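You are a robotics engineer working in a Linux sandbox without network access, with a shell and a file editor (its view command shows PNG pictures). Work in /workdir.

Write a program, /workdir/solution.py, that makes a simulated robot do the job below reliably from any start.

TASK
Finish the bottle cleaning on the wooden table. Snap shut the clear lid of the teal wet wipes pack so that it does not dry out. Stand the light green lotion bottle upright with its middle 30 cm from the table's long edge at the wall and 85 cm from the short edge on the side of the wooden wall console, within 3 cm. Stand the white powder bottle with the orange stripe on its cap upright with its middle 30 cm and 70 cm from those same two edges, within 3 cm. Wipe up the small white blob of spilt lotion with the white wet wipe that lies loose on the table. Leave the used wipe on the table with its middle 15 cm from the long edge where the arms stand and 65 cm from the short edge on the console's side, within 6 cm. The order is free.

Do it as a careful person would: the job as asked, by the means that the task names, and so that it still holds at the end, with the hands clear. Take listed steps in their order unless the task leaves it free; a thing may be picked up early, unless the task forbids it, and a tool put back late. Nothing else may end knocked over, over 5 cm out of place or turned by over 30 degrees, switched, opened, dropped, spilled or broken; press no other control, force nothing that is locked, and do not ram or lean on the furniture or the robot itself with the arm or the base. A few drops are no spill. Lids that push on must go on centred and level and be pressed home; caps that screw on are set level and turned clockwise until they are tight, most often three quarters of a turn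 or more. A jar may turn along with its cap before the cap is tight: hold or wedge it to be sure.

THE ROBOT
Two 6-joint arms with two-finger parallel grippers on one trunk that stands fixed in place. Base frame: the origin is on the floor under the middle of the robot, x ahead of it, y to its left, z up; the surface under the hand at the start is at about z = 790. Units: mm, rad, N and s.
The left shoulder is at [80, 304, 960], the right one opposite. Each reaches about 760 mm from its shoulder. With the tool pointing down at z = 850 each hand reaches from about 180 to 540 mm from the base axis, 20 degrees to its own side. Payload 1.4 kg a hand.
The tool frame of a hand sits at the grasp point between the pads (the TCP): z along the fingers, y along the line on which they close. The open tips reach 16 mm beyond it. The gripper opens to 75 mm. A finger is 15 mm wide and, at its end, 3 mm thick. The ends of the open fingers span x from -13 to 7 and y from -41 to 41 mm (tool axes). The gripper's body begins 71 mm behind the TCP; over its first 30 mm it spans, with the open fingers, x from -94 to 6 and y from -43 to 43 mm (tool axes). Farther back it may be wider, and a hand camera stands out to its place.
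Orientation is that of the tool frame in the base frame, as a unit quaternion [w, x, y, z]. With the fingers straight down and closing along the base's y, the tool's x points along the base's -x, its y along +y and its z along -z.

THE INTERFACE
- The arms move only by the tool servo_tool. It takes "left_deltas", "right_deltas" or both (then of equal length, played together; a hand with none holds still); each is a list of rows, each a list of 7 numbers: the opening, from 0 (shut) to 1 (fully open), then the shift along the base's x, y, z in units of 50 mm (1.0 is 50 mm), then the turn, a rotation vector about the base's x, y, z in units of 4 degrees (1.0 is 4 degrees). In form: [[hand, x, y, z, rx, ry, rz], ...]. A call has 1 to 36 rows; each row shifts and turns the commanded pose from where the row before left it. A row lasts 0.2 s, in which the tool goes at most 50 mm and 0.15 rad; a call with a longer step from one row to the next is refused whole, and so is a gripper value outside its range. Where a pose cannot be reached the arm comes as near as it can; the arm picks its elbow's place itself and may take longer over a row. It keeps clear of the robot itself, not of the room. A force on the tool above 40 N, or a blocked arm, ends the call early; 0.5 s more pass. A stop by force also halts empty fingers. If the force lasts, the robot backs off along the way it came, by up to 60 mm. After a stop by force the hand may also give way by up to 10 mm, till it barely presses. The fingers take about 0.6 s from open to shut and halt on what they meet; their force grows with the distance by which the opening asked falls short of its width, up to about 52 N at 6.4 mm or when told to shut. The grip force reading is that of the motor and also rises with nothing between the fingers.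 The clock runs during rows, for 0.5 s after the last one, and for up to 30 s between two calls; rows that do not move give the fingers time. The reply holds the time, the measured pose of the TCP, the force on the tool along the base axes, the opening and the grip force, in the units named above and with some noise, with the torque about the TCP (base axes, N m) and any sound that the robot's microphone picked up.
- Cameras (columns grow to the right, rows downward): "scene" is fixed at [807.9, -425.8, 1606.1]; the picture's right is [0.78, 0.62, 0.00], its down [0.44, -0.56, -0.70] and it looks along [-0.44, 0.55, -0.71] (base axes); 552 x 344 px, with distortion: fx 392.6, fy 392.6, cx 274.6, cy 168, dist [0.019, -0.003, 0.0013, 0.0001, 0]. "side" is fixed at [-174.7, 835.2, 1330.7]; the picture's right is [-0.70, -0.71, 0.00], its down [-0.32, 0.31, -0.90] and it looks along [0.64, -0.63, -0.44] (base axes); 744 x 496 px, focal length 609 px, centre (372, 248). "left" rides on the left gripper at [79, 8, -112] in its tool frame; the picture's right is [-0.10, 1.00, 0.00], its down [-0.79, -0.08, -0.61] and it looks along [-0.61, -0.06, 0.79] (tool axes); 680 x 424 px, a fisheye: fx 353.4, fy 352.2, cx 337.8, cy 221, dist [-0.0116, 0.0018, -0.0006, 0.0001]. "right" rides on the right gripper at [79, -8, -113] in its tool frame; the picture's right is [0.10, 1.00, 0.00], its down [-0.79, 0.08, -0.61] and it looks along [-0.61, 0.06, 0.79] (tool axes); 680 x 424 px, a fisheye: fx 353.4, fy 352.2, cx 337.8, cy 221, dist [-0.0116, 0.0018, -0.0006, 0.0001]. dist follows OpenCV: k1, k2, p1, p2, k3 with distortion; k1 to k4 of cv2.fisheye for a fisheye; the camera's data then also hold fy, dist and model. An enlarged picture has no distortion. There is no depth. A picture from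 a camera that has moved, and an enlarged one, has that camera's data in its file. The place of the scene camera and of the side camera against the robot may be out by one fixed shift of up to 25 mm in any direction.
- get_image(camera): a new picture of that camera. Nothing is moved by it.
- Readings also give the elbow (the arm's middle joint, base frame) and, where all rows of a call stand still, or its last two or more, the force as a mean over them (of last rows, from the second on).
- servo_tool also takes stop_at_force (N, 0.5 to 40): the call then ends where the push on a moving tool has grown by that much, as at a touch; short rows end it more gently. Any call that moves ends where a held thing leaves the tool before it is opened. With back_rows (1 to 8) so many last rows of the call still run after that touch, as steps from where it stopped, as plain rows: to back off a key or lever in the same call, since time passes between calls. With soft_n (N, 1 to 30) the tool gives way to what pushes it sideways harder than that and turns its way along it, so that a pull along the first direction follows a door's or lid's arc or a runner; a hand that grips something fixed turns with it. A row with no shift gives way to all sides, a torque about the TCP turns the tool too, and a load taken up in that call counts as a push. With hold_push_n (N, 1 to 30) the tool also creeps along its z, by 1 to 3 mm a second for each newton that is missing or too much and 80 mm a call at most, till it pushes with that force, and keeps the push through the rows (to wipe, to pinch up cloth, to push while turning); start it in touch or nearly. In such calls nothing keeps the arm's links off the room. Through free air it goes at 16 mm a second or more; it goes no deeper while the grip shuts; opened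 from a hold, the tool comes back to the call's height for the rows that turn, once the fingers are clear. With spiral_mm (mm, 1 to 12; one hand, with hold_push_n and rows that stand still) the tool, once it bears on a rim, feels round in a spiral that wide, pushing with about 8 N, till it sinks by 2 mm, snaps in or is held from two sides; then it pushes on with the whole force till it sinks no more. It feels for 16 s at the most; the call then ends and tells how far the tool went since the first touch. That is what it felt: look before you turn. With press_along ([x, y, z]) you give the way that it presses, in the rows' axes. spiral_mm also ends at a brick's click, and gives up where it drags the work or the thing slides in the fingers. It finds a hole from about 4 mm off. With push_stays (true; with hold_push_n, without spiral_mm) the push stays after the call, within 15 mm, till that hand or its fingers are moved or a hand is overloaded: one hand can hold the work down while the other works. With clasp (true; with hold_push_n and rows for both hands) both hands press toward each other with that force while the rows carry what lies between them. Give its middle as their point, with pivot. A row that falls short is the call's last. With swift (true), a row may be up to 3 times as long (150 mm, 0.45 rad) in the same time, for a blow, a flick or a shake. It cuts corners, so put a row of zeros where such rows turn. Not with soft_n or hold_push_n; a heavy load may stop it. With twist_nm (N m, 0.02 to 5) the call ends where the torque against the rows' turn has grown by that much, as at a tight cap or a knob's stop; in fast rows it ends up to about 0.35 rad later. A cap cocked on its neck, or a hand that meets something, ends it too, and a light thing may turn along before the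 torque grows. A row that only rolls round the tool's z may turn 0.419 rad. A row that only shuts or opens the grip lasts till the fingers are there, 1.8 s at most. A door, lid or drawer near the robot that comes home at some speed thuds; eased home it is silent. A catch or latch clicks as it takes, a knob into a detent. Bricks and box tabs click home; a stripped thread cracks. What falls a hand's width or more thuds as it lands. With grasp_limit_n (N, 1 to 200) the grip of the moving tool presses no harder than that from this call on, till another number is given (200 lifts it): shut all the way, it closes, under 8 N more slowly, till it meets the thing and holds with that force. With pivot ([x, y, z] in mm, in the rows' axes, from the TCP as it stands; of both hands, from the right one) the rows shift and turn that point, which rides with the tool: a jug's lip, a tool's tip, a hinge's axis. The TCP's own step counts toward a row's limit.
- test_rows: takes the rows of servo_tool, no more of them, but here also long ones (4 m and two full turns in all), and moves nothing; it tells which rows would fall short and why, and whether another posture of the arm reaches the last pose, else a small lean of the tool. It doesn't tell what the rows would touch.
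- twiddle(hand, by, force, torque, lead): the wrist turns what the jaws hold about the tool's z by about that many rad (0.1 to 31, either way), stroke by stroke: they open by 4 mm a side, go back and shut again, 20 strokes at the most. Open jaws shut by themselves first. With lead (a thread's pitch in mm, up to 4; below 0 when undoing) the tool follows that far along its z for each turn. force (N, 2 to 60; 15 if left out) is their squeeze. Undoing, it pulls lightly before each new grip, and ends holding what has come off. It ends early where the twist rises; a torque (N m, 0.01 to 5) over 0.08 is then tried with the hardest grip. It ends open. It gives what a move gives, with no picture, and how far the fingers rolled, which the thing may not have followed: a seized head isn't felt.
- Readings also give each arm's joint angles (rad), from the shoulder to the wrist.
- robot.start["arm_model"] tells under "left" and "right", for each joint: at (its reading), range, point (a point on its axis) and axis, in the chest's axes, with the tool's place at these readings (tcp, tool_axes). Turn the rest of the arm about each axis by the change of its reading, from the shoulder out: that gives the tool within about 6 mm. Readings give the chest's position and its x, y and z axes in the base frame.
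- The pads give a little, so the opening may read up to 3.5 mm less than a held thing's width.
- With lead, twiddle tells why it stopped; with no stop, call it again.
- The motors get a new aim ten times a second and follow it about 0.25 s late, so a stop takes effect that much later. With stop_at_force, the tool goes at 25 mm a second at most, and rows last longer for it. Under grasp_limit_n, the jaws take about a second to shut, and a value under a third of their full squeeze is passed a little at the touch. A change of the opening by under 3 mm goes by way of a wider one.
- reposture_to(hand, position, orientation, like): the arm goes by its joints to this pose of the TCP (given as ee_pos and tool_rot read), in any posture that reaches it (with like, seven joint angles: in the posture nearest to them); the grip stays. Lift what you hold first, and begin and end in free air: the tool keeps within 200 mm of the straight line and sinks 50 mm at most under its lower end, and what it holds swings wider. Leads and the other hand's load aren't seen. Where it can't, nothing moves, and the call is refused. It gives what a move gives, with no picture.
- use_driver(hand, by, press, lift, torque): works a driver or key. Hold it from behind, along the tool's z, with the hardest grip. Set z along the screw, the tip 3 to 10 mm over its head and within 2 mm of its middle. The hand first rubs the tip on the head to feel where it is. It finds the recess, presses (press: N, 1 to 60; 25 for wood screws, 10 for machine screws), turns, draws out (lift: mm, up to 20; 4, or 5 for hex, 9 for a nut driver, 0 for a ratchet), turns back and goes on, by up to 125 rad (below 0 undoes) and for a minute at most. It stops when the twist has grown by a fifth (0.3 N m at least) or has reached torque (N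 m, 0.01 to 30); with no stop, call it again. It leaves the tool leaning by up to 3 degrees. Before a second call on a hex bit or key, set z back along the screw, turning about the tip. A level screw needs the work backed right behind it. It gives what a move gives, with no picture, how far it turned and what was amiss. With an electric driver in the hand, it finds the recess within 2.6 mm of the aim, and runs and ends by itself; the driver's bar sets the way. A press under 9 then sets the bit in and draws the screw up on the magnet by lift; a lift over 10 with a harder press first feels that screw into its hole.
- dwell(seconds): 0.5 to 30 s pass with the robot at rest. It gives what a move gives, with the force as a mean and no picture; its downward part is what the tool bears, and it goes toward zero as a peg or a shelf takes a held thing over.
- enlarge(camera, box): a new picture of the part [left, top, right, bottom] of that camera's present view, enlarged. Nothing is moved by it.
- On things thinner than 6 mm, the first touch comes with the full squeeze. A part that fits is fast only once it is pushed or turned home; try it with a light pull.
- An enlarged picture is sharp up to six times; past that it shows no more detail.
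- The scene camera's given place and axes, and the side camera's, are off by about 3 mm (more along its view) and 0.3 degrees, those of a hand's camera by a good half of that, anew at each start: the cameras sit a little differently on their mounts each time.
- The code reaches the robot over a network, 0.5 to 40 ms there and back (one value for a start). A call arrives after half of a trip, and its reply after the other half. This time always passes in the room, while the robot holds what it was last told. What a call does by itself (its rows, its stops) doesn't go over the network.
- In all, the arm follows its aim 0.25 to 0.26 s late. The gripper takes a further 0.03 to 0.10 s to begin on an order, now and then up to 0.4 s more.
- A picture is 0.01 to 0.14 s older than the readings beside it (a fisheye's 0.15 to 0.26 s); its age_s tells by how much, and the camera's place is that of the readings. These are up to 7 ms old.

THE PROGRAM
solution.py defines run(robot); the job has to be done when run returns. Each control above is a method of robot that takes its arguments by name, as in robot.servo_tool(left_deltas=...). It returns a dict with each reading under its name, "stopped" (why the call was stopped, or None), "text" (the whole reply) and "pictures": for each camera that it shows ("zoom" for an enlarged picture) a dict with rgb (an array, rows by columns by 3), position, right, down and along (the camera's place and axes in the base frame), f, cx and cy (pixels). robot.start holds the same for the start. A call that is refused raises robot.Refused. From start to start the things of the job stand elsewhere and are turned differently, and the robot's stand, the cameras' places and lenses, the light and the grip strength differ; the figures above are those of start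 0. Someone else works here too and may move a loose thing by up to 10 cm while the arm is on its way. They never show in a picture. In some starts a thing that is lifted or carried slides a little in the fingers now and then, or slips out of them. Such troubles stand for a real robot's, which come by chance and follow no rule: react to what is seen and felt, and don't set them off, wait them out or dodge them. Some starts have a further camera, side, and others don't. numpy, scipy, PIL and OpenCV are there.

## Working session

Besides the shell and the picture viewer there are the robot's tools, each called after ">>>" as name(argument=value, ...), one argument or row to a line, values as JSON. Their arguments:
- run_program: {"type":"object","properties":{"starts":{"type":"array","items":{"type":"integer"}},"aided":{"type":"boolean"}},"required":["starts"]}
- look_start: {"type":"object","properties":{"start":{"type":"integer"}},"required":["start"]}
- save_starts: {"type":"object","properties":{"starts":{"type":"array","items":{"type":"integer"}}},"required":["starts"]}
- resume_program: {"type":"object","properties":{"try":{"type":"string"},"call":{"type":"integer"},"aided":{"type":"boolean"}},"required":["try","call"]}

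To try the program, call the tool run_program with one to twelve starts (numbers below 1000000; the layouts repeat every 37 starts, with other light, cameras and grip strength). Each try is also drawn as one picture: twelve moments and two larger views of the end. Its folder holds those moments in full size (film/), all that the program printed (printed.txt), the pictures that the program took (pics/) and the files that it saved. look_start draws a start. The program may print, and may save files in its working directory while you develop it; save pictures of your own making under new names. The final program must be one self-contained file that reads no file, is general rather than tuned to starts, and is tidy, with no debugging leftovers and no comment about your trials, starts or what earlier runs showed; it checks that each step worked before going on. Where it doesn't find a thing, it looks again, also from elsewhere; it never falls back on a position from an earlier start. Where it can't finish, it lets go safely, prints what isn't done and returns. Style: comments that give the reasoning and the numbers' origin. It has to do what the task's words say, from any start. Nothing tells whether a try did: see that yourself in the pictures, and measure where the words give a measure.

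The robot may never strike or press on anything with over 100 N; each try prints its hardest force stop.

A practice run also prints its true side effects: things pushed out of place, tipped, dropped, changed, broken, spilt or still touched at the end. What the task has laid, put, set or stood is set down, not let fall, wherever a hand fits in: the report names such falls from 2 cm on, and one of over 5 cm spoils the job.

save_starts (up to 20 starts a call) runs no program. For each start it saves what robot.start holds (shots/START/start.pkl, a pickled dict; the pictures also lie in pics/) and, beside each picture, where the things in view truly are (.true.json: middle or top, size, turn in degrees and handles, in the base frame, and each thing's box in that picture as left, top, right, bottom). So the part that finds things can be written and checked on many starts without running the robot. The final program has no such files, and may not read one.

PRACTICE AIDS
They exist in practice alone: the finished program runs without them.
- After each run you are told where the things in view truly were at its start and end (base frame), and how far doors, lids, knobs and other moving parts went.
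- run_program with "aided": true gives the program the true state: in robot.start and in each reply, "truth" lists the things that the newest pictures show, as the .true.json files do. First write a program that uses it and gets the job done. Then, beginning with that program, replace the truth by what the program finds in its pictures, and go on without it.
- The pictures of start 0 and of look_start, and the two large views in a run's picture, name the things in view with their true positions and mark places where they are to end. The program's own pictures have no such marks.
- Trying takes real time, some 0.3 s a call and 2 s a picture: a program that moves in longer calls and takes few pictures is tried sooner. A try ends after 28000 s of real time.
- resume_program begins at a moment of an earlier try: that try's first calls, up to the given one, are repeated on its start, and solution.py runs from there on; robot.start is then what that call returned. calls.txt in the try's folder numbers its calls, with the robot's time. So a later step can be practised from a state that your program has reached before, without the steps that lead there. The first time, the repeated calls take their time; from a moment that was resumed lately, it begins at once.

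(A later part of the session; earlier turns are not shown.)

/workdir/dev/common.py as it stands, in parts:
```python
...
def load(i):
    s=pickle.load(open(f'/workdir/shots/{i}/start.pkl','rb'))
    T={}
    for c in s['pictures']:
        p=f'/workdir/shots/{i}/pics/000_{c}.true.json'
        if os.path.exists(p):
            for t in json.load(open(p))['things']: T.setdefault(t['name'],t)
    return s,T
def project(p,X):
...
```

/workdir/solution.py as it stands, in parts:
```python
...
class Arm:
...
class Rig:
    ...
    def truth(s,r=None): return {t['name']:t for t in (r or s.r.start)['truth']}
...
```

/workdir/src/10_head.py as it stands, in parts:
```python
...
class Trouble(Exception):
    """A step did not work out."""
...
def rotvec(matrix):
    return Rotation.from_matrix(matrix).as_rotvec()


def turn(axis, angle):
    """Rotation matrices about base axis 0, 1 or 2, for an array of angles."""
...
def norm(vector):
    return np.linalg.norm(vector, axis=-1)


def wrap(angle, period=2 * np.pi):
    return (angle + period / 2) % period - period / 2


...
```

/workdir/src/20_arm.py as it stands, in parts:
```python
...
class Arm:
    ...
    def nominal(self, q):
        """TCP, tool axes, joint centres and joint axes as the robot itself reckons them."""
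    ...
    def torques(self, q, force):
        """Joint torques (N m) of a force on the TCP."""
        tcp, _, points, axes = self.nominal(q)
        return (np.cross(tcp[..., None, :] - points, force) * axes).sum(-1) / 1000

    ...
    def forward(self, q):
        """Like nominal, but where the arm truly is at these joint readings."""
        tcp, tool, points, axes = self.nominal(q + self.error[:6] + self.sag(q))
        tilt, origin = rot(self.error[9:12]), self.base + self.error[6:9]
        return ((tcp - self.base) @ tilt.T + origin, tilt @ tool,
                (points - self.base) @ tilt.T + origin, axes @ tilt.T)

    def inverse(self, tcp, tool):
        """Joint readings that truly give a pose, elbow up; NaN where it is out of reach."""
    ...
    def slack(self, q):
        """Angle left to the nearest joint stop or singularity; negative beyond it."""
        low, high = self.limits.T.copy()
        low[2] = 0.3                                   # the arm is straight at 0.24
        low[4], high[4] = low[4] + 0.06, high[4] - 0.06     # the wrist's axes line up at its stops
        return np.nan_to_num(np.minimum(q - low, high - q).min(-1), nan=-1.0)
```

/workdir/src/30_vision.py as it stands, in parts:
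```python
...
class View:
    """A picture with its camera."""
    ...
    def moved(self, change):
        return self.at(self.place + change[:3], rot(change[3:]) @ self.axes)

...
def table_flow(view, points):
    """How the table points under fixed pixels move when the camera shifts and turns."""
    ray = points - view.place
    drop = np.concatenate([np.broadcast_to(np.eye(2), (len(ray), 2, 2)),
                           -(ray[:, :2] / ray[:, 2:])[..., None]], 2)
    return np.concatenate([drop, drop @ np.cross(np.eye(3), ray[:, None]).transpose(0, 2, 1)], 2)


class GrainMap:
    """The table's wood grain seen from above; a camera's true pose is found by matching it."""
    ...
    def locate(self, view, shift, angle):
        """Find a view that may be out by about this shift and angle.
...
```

```bash
cd /workdir; cat > src/40_hand.py <<'EOF'

# ---------------------------------------------------------------- moving an arm

LAG = np.array([0.17, 0.5, 0.42, 0.32, 0.35, 0.32]) * DEG    # by which friction holds each joint back
STIFFNESS = np.array([80, 80, 80, 10, 10, 10])               # N m per rad of the joints' servos
MAX_ROWS = 36
OPEN_WIDTH = 75.0


class Hand:
    """One arm: follows paths given as joint readings, making up for friction and load."""

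    def __init__(self, rig, name):
        self.rig, self.name = rig, name
        self.arm = Arm(rig.robot.start, name)
        self.opening = self.width / OPEN_WIDTH
        self.target = self.q                 # where the joints are meant to be
        self.command = self.arm.nominal(self.q)[:2]    # the pose that the robot's next row starts from
        self.way = np.zeros(6)               # the direction in which each joint last went
        self.trim = np.zeros(6)              # what settling had to add to the command
        self.effort = np.zeros(3)            # force that the hand exerts, such as bearing a weight

    @property
    def q(self):
        return np.array(self.rig.reading[self.name + "_joint angles"])[JOINTS]

    @property
    def width(self):
        return self.rig.reading[self.name + "_width"]

    @property
    def force(self):
        reading = self.rig.reading
        return np.array(reading.get(self.name + "_mean force", reading[self.name + "_ft_force"]))

    def pose(self):
        return self.arm.forward(self.q)[:2]

    def line(self, tcp, tool=None, start=None):
        """Postures along a straight line to a pose."""
        tcp0, tool0 = self.arm.forward(self.target if start is None else start)[:2]
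        spin = np.zeros(3) if tool is None else rotvec(tool @ tool0.T)
        part = np.linspace(0, 1, 3 + int(max(norm(tcp - tcp0) / 5, norm(spin) / 0.03)))[:, None]
        return self.arm.inverse(tcp0 + part * (tcp - tcp0), rot(part * spin) @ tool0)

    def pace(self, path, speed):
        """Cut a path into rows of 0.2 s, with a gentle start and end."""
        path = np.vstack([self.target, path])
        parts = np.linspace(0, 1, 9)[1:, None]
        path = np.vstack([path[:1]] + [a + parts * (b - a) for a, b in zip(path, path[1:])])
        tcp, tool = self.arm.nominal(path)[:2]
        spin = norm(rotvec(tool[1:] @ tool[:-1].transpose(0, 2, 1)))
        swing = np.maximum(spin, np.abs(np.diff(path, axis=0)).max(1))
        cost = np.maximum(norm(np.diff(tcp, axis=0)), 330 * swing) / (0.2 * speed)
        done = np.concatenate([[0], np.cumsum(cost + 1e-9)])
        count = int(done[-1]) + 3
        steps = np.minimum(1, np.minimum(np.arange(1, count + 1), np.arange(count, 0, -1)) / 2.5)
        marks = np.cumsum(steps) / steps.sum() * done[-1]
        return np.stack([np.interp(marks, done, joint) for joint in path.T], 1)

    def play(self, postures, opening=None, effort=None, **options):
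        """Send one row per posture; opening and effort go evenly to their new values.

        Returns why the robot stopped early, or None.
        """
        if self.arm.slack(postures).min() < -0.1:
            raise Trouble("the %s arm cannot reach that far" % self.name)
        count = len(postures)
        openings = np.linspace(self.opening, self.opening if opening is None else opening, count + 1)[1:]
        efforts = np.linspace(self.effort, self.effort if effort is None else effort, count + 1)[1:]
        for first in range(0, count, MAX_ROWS):
            rows = []
            for k in range(first, min(first + MAX_ROWS, count)):
                # A joint that turns round has to cross its friction band before it moves.
                self.way = np.clip(self.way + 6 * (postures[k] - self.target) / LAG, -1, 1)
                self.target, self.opening, self.effort = postures[k], openings[k], efforts[k]
                joints = (self.target + LAG * self.way + self.trim
                          + self.arm.torques(self.target, self.effort) / STIFFNESS)
                tcp, tool = self.arm.nominal(np.clip(joints, *(self.arm.limits.T + [[0.01], [-0.01]])))[:2]
                shift, spin = tcp - self.command[0], rotvec(tool @ self.command[1].T)
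                part = min(1, 49 / (norm(shift) + 1e-9), 0.147 / (norm(spin) + 1e-9))   # a row's limits
                self.command = self.command[0] + part * shift, rot(part * spin) @ self.command[1]
                rows.append([float(np.clip(self.opening, 0, 1)), *(part * shift / 50).tolist(),
                             *(part * spin / (4 * DEG)).tolist()])
            reply = self.rig.robot.servo_tool(**{self.name + "_deltas": rows}, **options)
            self.rig.note(reply)
            stopped = reply["stopped"] or next((key for key in reply if "out of reach" in key), None)
            if stopped:
                self.resume()
                return stopped
        return None

    def resume(self):
        """After a stop the robot goes on from where the arm stands."""
        self.target, self.command = self.q, self.arm.nominal(self.q)[:2]
        self.way, self.trim = np.zeros(6), np.zeros(6)

    def go(self, path, speed=180, **options):
        return self.play(self.pace(path, speed), **options)

    def hold(self, rows=1, **options):
        return self.play(np.tile(self.target, (rows, 1)), **options)

    def settle(self, within=1.5):
        """Nudge the joints until the TCP reads this close to where it is meant to be."""
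        for _ in range(4):
            miss = self.target - self.q
            tcp = self.arm.nominal([self.q, self.target])[0]
            if norm(tcp[1] - tcp[0]) < within and np.abs(miss).max() < 0.8 * DEG:
                break
            off = np.abs(miss) > 0.08 * DEG            # above the readings' noise
            onward = off & (np.sign(miss) == self.way)
            self.trim += np.where(onward, miss, np.sign(miss) * np.maximum(np.abs(miss) - LAG, 0))
            self.way = np.where(off, np.sign(miss), self.way)
            self.hold(2)

EOF
cat > src/50_rig.py <<'EOF'

# ---------------------------------------------------------------- cameras and calibration

# Expected size of the errors: the scene camera's shift and turn (from the task), then per
# arm its joint offsets, its base's shift and turn and its camera's shift and turn.
SCENE_SPREAD = np.repeat([15, 0.3 * DEG], 3)
ARM_SPREAD = np.concatenate([np.array([1, 0.8, 0.8, 3, 2, 2.5]) * DEG, [4, 4, 3],
                             np.array([0.4, 1.2, 0.3]) * DEG, np.repeat([2, 0.2 * DEG], 3)])
VIEW_NOISE = np.diag(np.repeat([1.0, 0.13 * DEG], 3) ** 2)     # play in the joints


class Rig:
    """The robot's two hands and its cameras, calibrated into one frame."""

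    def __init__(self, robot):
        self.robot, self.reading, self.heard = robot, robot.start, []
        self.hands = {name: Hand(self, name) for name in ("left", "right")}
        self.scene_error = np.zeros(6)
        self.sightings = []                  # hand pictures whose true pose the grain map gave
        self.map = None

    def note(self, reply):
        self.reading = reply
        self.heard += [line for line in reply["text"].splitlines() if "click" in line or "thud" in line]

    def scene(self, box=None):
        """The scene camera's picture, or an enlarged part of it."""
        if box is None:
            picture = self.robot.get_image(camera="scene")["pictures"]["scene"]
        else:
            picture = self.robot.enlarge(camera="scene", box=[int(v) for v in box])["pictures"]["zoom"]
        return View(picture).moved(self.scene_error)

    def scene_at(self, centre, radius):
        """An enlarged scene picture of a place; None if the camera does not show it."""
        whole = View(self.robot.start["pictures"]["scene"]).moved(self.scene_error)
        size = np.array(whole.rgb.shape[1::-1])
        middle, half = whole.project(centre), radius * whole.focal[0] / norm(centre - whole.place)
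        low, high = np.maximum(middle - half, 0), np.minimum(middle + half, size)
        return self.scene([*low, *high]) if (high - low).min() > half / 2 else None

    def true_view(self, hand, q, given):
        """A hand picture with its camera put where the arm's calibration says it is."""
        read_tcp, read_tool = hand.arm.nominal(q)[:2]
        tcp, tool = hand.arm.forward(q)[:2]
        mount = hand.arm.error[12:]
        return given.at(tcp + tool @ ((given.place - read_tcp) @ read_tool + mount[:3]),
                        tool @ rot(mount[3:]) @ read_tool.T @ given.axes)

    def snap(self, hand):
        hand.hold()                          # a picture is up to 0.26 s old: let the arm come to rest
        return View(self.robot.get_image(camera=hand.name)["pictures"][hand.name])

    def look(self, hand):
        """A calibrated hand picture; where it shows enough wood it also refines the calibration."""
        given = self.snap(hand)
        if self.sight(hand, hand.q, given, 4, 0.6 * DEG):
            self.fit()
        return self.true_view(hand, hand.q, given)

    def sight(self, hand, q, given, shift, angle, scene=None):
        found = self.map.locate(self.true_view(hand, q, given), shift, angle)
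        if found is None:
            return False
        view, information, points = found
        # An error of the scene camera warps the map and so moves the pose found in it.
        coupling = np.zeros((6, 6)) if scene is None else -np.linalg.lstsq(
            table_flow(view, points).reshape(-1, 6), table_flow(scene, points).reshape(-1, 6), rcond=None)[0]
        whiten = np.linalg.cholesky(np.linalg.inv(np.linalg.inv(information) + VIEW_NOISE)).T
        self.sightings.append((hand, q, given, view, coupling, whiten))
        return True

    def fit(self):
        """Fit both arms' errors, and a correction of the scene camera, to all sightings."""
        arms = [hand.arm for hand in self.hands.values()]
        spread = np.concatenate([SCENE_SPREAD, ARM_SPREAD, ARM_SPREAD])
        offset = np.concatenate([self.scene_error / SCENE_SPREAD, np.zeros(36)])

        def misses(x, sightings):
            scene, arms[0].error, arms[1].error = np.split(x * spread, [6, 24])
            out = []
            for hand, q, given, found, coupling, whiten in sightings:
                view = self.true_view(hand, q, given)
                miss = np.concatenate([found.place - view.place, rotvec(found.axes @ view.axes.T)])
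                out.append(whiten @ (miss - coupling @ scene))
            return np.array(out)

        x = np.concatenate([np.zeros(6), arms[0].error, arms[1].error]) / spread
        miss = misses(x, self.sightings)
        slope = np.stack([misses(x + 0.01 * unit, self.sightings) - miss for unit in np.eye(42)], -1) / 0.01
        weight = np.ones(len(miss))
        for _ in range(6):                   # reweighting drops a picture that was matched wrongly
            normal = np.einsum("n,nia,nib->ab", weight, slope, slope) + np.eye(42)
            step = -np.linalg.solve(normal, np.einsum("n,nia,ni->a", weight, slope, miss) + x + offset)
            weight = 1 / (1 + ((miss + slope @ step) ** 2).sum(1) / 20)
        misses(x + step, [])
        return step[:6] * SCENE_SPREAD

    def calibrate(self, tiles, shots):
        """Calibrate from enlarged scene pictures and (hand, joints, picture) triples."""
        for shift, angle in ((15, 3.5 * DEG), (5, 1 * DEG)):
            views = [tile.moved(self.scene_error) for tile in tiles]
            self.map, self.sightings = GrainMap(views), []
            for shot in shots:
                self.sight(*shot, shift, angle, views[0])
            for hand in self.hands.values():
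                if sum(sighting[0] is hand for sighting in self.sightings) < 3:
                    return False
            self.fit()
            self.scene_error = self.scene_error + self.fit()
        # From here on the scene camera is taken as known, and the hands' pictures widen the map.
        self.map, self.sightings = GrainMap([tile.moved(self.scene_error) for tile in tiles]), []
        for shot in shots:
            self.map.add(self.true_view(*shot), 2.5) if not self.sight(*shot, 3, 0.5 * DEG) else None
        for sighting in self.sightings:
            self.map.add(sighting[3], 2.5)
        self.fit()
        return True

EOF
cat > dev/wrap.py <<'EOF'


# ---- dev only
import pickle, time, traceback
np.set_printoptions(precision=1, suppress=True, linewidth=170)
_LOG = open('dev.txt', 'w')
def dbg(*a):
    print(*a, file=_LOG, flush=True)
class Spy:
    def __init__(s, robot):
        s.r = robot; s.start = robot.start; s.Refused = robot.Refused; s.log = []; s.truth = {}
        s.see(robot.start)
    def see(s, r):
        for t in r.get('truth', []): s.truth[t['name']] = t
    def __getattr__(s, name):
        def f(**k):
            r = getattr(s.r, name)(**k); s.see(r)
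            s.log.append((name, k, {a: (b if a != 'pictures' else {c: {x: y for x, y in p.items() if x != 'rgb'} for c, p in b.items()}) for a, b in r.items()}))
            return r
        return f
    def save(s):
        pickle.dump((s.start, s.log), open('log.pkl', 'wb'))
def run(robot):
    spy = Spy(robot)
    try:
        experiment(spy)
    except Exception:
        print(traceback.format_exc()[-900:]); dbg(traceback.format_exc())
    finally:
        spy.save()
EOF
cat > build.sh <<'EOF'
#!/bin/bash
# ./build.sh            final program;   ./build.sh dev/expN.py   experiment with logging
cd /workdir
if [ -z "$1" ]; then cat src/*.py > solution.py; else cat src/*.py "$@" dev/wrap.py > solution.py; fi
python3 -m py_compile solution.py && wc -l solution.py
EOF
chmod +x build.sh
cat > dev/survey0.py <<'EOF'

PARK = np.array([-0.5, -0.5, 1.9, 1.0, 1.57, 0])
def survey0(rig):
    for hand in rig.hands.values():
        q = hand.q; tcp, tool = hand.pose()
        hand.go(hand.line(tcp + [0, 0, max(0, 1005 - tcp[2])]))
        q = hand.target.copy(); q[3] -= 0.4
        hand.go([q]); hand.go([PARK])
    tiles = [rig.scene([u * 184, v * 114, u * 184 + 184, v * 114 + 115]) for u in range(3) for v in range(3)]
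    shots = []
    for hand in rig.hands.values():
        s = hand.arm.sign
        # radius, bearing from the arm's base (toward the other arm), heading relative to it, pitch, height
        for r, bearing, off, pitch, z in SURVEY:
            b = -s * bearing * DEG
            q = hand.arm.inverse(hand.arm.base * [1, 1, 0] + [r * np.cos(b), r * np.sin(b), z], aim(b - s * off * DEG, pitch * DEG))
            hand.go([q]); shots.append((hand, hand.q, rig.snap(hand)))
        hand.go([PARK])
    ok = rig.calibrate(tiles, shots)
    dbg('cal', ok, len(rig.sightings), rig.scene_error * [1, 1, 1, 57, 57, 57])
    return tiles, shots
SURVEY = [(250, 0, 0, 80, 1040), (380, -5, 60, 60, 1050), (560, 10, 10, 50, 1040), (430, 30, -60, 55, 1060), (300, 45, 0, 55, 1130), (460, 45, 30, 60, 1040), (300, 55, -70, 65, 1040)]
EOF
cat > dev/exp1.py <<'EOF'
def experiment(robot):
    rig = Rig(robot); tiles, shots = survey0(rig)
    pickle.dump((rig.scene_error, {n: h.arm.error for n, h in rig.hands.items()}), open('cal.pkl', 'wb'))
    dbg('calls', len(robot.log))
    hand = rig.hands['right']; cx, cy, _ = robot.truth['wooden table']['top']
    def rep(tag, p):
        dbg(tag, hand.pose()[0] - p, 'dq', (hand.q - hand.target) / DEG * 10, 'F', hand.force, 'T', np.array(rig.reading['right_ft_torque']) * 10, rig.reading['time_s'])
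    hand.go([hand.arm.inverse(np.array([380, cy - 330, 1040.]), aim(0, 70 * DEG))])
    for p, pitch in (([cx - 150, cy - 330, 860], 80), ([cx - 50, cy - 300, 850], 60), ([cx - 180, cy - 300, 830], 85), ([cx - 130, cy - 350, 830], 75)):
        p = np.array(p, float); hand.go(hand.line(p, aim(0, pitch * DEG))); rep('go', p); hand.settle(); rep('  settled', p)
    hand.hold(4, opening=0)
    st = hand.go(hand.line(p - [0, 0, 45]), speed=25, stop_at_force=6); dbg(st); rep('touch', p)
    dbg([l for l in rig.reading['text'].splitlines() if not l.startswith(('left', 'right', 'chest'))])
    hand.hold(3); rep('hold', p)
    hand.go(hand.line(p)); rep('back', p); hand.settle(); rep('  settled', p); dbg('trim', hand.trim / DEG * 10)
    hand.go(hand.line(np.array([p[0], p[1], 806]))); rep('at table', p)
    for f in (5, 10, 15, 20, 10, 0):
        st = hand.hold(3, effort=-UP * f); hand.hold(2); rep('push %d %s' % (f, st), p)
    for k in range(4):
        st = hand.go(hand.line(np.array([p[0], p[1], 806 - 8 * (k + 1)]))); hand.hold(3); rep('deeper %s' % st, p)
        dbg('   cmd-q', (hand.target + LAG * hand.way + hand.trim - hand.q) / DEG, 'tau', hand.arm.torques(hand.q, hand.force) * 10)
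        if st: break
    hand.go(hand.line(p)); rep('back', p)
EOF
./build.sh dev/survey0.py dev/exp1.py; python3 - <<'EOF'
import sys; sys.path.insert(0,'/workdir/dev')
from common import load
exec(open('/workdir/solution.py').read().split('# ---- dev only')[0])
s,T=load(5); a=Arm(s,'left'); np.set_printoptions(precision=2,suppress=True)
print(a.forward(PARK)[0]); prev=PARK
for r,bearing,off,pitch,z in SURVEY:
    b=-bearing*DEG; q=a.inverse(a.base*[1,1,0]+[r*np.cos(b),r*np.sin(b),z],aim(b-off*DEG,pitch*DEG)); print(q,a.slack(q),a.forward(np.linspace(prev,q,20))[0][:,2].min()); prev=q
print(a.forward(np.linspace(prev,PARK,20))[0][:,2].min())
EOF
```

```text
646 solution.py
[ 282.19  421.09 1083.77]
[ 0.   -0.05  1.62  1.4   1.57  0.  ] 0.1388101761351277 1040.0044475763902
[-0.2   0.31  1.18  1.41  1.09 -1.1 ] 0.12428176413488234 1040.0044475763902
[ 0.15  0.84  0.46  1.13  1.44 -0.15] 0.16434730672470893 1039.99062378765
[0.65 0.53 0.83 1.5  2.13 1.1 ] 0.035695528608046034 1039.4691527626953
[ 0.79 -0.15  1.41  1.26  1.57  0.  ] 0.27661973388155325 1059.9995864393902
[ 0.73  0.51  0.95  1.21  1.29 -0.51] 0.3219444366602864 1039.9962637225
[1.06 0.06 1.51 1.45 1.99 1.3 ] 0.08386634774542645 1039.9114474189507
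1040.002757543193
```

>>> run_program(
  starts=[1],
  aided=true,
)

```text
start 1: the program ran to its end; ended at 153 s after 103 calls; force stops 0; side effects: none; picture: runs/008_start1/film.png
truly, at the start (base frame, mm): wipes lid middle [489.0, -471.0, 845.0], turned to 163.2 degrees (shut 0.0, open 172.0); lotion bottle middle [577.0, 136.0, 877.0], turned -90.0 degrees; wooden table top [650.0, 150.0, 790.0], turned -90.0 degrees; powder bottle middle [660.0, 77.0, 863.0], turned -90.0 degrees; wet wipe middle [374.0, -166.0, 794.0], its own corners [[313.0, -141.0, 793.0], [433.0, -154.0, 790.0], [438.0, -114.0, 790.0], [328.0, -125.0, 790.0]], 49% lying open; flip lid middle [577.0, 136.0, 969.0], turned to -0.0 degrees (shut 0.0, open 150.0); wet wipes pack middle [497.0, -408.0, 812.0], turned -7.0 degrees; bottle cap middle [660.0, 77.0, 940.0], turned -90.0 degrees
truly, at the end (base frame, mm): wipes lid middle [489.0, -471.0, 845.0], turned to 163.2 degrees (shut 0.0, open 172.0); lotion bottle middle [577.0, 136.0, 877.0], turned -90.0 degrees; wooden table top [650.0, 150.0, 790.0], turned -90.0 degrees; powder bottle middle [660.0, 77.0, 863.0], turned -90.0 degrees; wet wipe middle [374.0, -166.0, 794.0], its own corners [[313.0, -141.0, 793.0], [433.0, -154.0, 790.0], [438.0, -114.0, 790.0], [328.0, -125.0, 790.0]], 49% lying open; wet wipes pack middle [497.0, -408.0, 812.0], turned -7.0 degrees; bottle cap middle [660.0, 77.0, 940.0], turned -90.0 degrees; flip lid middle [577.0, 136.0, 969.0], turned to -0.0 degrees (shut 0.0, open 150.0)
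truly, parts that move: wipes lid turns from 0 (shut) to 172 (open) degrees: 163.2 at the start, 163.2 to 163.2 on the way, 163.2 at the end; flip lid turns from 0 (shut) to 150 (open) degrees: -0 at the start, -0 to -0 on the way, -0 at the end
```

```bash
cd /workdir; cat $(ls -d runs/*/ | tail -1)dev.txt
```

```text
cal True 13 [ -6.   -1.3 -17.1  -0.1  -0.1   0.2]
calls 59
go [ 1.5 -1.3 -0.6] dq [-2.   5.9 -9.1  5.3 -0.3 -0.7] F [-6.4 -1.7 -1.1] T [-0.2 -0.2 -0.4] 105.6
  settled [-0.8  0.9  0.5] dq [ 0.3 -0.4 -0.5  1.8 -3.1 -0.7] F [-3.  -1.2 -1.2] T [ 0.2 -0.7  0.1] 108.3
go [1.1 1.7 2.5] dq [ 1.6 -4.7  5.2 -7.7  0.6 -0.9] F [6.8 2.  0.5] T [0.6 1.4 0.8] 110.2
  settled [-1.1 -0.7 -0.1] dq [-0.1 -0.7  0.6  2.6  0.6  0.2] F [-4.8 -1.5 -0.2] T [0.4 0.1 0.6] 111.1
go [-3.  -1.3 -1.8] dq [-1.   1.1  2.9  3.3 -2.1 -1.6] F [ 7.8  2.1 -1.6] T [-0.3  0.3  0.6] 113.0
  settled [-0.9 -0.4 -0.4] dq [ 0.7  1.1 -1.1  3.3  3.   3.5] F [-0.1 -0.3 -1.4] T [-0.4  0.3  0.2] 113.9
go [-1.6  1.3 -2.7] dq [ 2.1  5.4 -4.   5.2  0.9  2.4] F [ 2.5  1.  -0.7] T [ 0.1  0.5 -0.5] 115.2
  settled [ 0.1 -1.1  2.3] dq [-1.4 -2.1 -1.7  3.5 -0.2 -0.5] F [-6.  -0.4 -0.5] T [ 0.1 -0.5  0.3] 118.9
stopped in row 10 (right hand): the force on the tool changed by as much as was asked; the commanded pose now lies on the row's line, as far along as the tool got
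touch [ -0.8  -1.1 -22.5] dq [0. 0. 0. 0. 0. 0.] F [-4.1 -0.3  0.1] T [ 0.  -0.4  0. ] 123.4
['time_s: 123.4', "stopped in row 10 (right hand): the force on the tool changed by as much as was asked; the commanded pose now lies on the row's line, as far along as the tool got"]
hold [ -1.7  -1.2 -22.3] dq [ 0.   0.  -0.6  2.9  0.   0.6] F [-3.6 -1.  -0.2] T [-0.1 -0.3  0.2] 124.5
back [-2.1 -0.3 -6.3] dq [ 0.2  9.6 -3.2  3.7 -0.3 -0.4] F [-0.7  0.  -1.8] T [ 0.3 -0.7  0.5] 125.6
  settled [0.  0.1 0. ] dq [ 0.2  0.4 -0.9  0.9  0.8  3. ] F [-0.4 -0.3  1.6] T [-0.2  0.2  0.1] 129.3
trim [ 1.  -1.2  2.1 -2.2  0.   0. ]
at table [ -0.5  -0.1 -22.6] dq [ 0.  -2.8  1.8  0.6  0.8  2.9] F [0.9 0.8 2.2] T [-0.2  0.9  0.4] 130.4
push 5 None [ -0.7  -1.1 -24. ] dq [-1.1  0.  -0.5  2.9  0.8  2.9] F [1.2 0.7 7.1] T [-0.9  0.7  0.1] 132.4
push 10 None [ -1.7  -1.3 -25.4] dq [-1.1  1.2  0.7  2.9  0.8  2.9] F [ 0.6  0.2 11.5] T [-0.5  0.5  0.4] 134.4
push 15 None [ -1.5  -1.3 -26.2] dq [-1.1  2.3  0.7  1.7  0.8  2.9] F [-1.7 -0.2 15.7] T [-0.5  0.5  0. ] 136.5
push 20 None [ -2.4  -1.6 -27.5] dq [-1.1  2.3  3.5  0.   0.8  1.8] F [ 1.8  0.6 21.4] T [-0.9  0.7  0. ] 138.5
push 10 None [ -1.7  -0.3 -25.4] dq [0.  0.  2.9 0.  0.8 2.9] F [-3.7 -0.9 11.8] T [-0.1 -0.4  0.1] 140.5
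push 0 None [ -0.4  -0.7 -22.6] dq [-1.1 -1.7 -0.5  2.9 -0.4  2.9] F [-0.2 -0.1  3.3] T [-0.1  0.3  0.1] 142.6
deeper None [ -0.   -0.6 -23. ] dq [-1.1 -8.1 -6.9 15.  -0.5  2.9] F [-0.1 -0.2  5.8] T [-0.4  0.7  0.1] 144.8
   cmd-q [ 0.1  1.2  1.3 -2.  -0.2  0. ] tau [ -0.9 -26.4 -14.8  -1.1   0.1  -0. ]
deeper None [ -0.2  -0.6 -23.5] dq [ -1.2 -15.5 -11.6  26.8  -0.5   2.8] F [1.5 0.7 8.5] T [-0.8  1.7  0.1] 147.0
   cmd-q [ 0.2  1.9  1.8 -3.2 -0.2  0. ] tau [  1.6 -41.4 -27.4  -5.9  -0.9   0.4]
deeper None [ -0.3  -0.7 -24.4] dq [ -1.2 -22.1 -16.7  38.9  -0.6   2.8] F [ 2.6  0.9 12. ] T [-1.3  2.2 -0.4] 149.2
   cmd-q [ 0.2  2.6  2.3 -4.4 -0.1  0. ] tau [  1.4 -59.2 -40.1  -9.3  -1.    0.6]
deeper None [ -0.6  -0.7 -25.3] dq [ -1.3 -30.2 -18.9  49.   -0.7   2.7] F [ 0.5  0.3 14.1] T [-1.3  2.1 -0.1] 151.5
   cmd-q [ 0.2  3.4  2.5 -5.4 -0.   0. ] tau [  1.  -65.9 -38.7  -4.6  -0.9   0.3]
back [-4.5 -1.6 -7.6] dq [-1.1  8.4  1.9  4.4 -0.7  2.9] F [ 1.5  0.9 -1. ] T [ 0.3 -0.5  0.1] 152.8
```

```bash
cd /workdir && ls && ls src dev runs && cat build.sh
```

```text
__pycache__
build.sh
dev
pics
runs
shots
solution.py
src
start0
dev:
a1.png
a1.py
a2.png
a2.py
a3.pkl
a3.py
a4.pkl
a4.py
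a5.py
a6.py
a7.py
a8.py
a9.png
a9.py
common.py
exp1.py
head.py
kin.py
m0.png
m1.png
m2.png
m3.png
mont.py
mont2.py
o1.png
o1.py
summ.py
summ2.py
survey0.py
t_kin.py
vis.py
wrap.py

runs:
002_start1
004_start2
005_start0
005_start111
005_start37
005_start74
006_start0
006_start148
006_start37
007_start1
007_start33
008_start1

src:
10_head.py
20_arm.py
30_vision.py
40_hand.py
50_rig.py
#!/bin/bash
# ./build.sh            final program;   ./build.sh dev/expN.py   experiment with logging
cd /workdir
if [ -z "$1" ]; then cat src/*.py > solution.py; else cat src/*.py "$@" dev/wrap.py > solution.py; fi
python3 -m py_compile solution.py && wc -l solution.py
```

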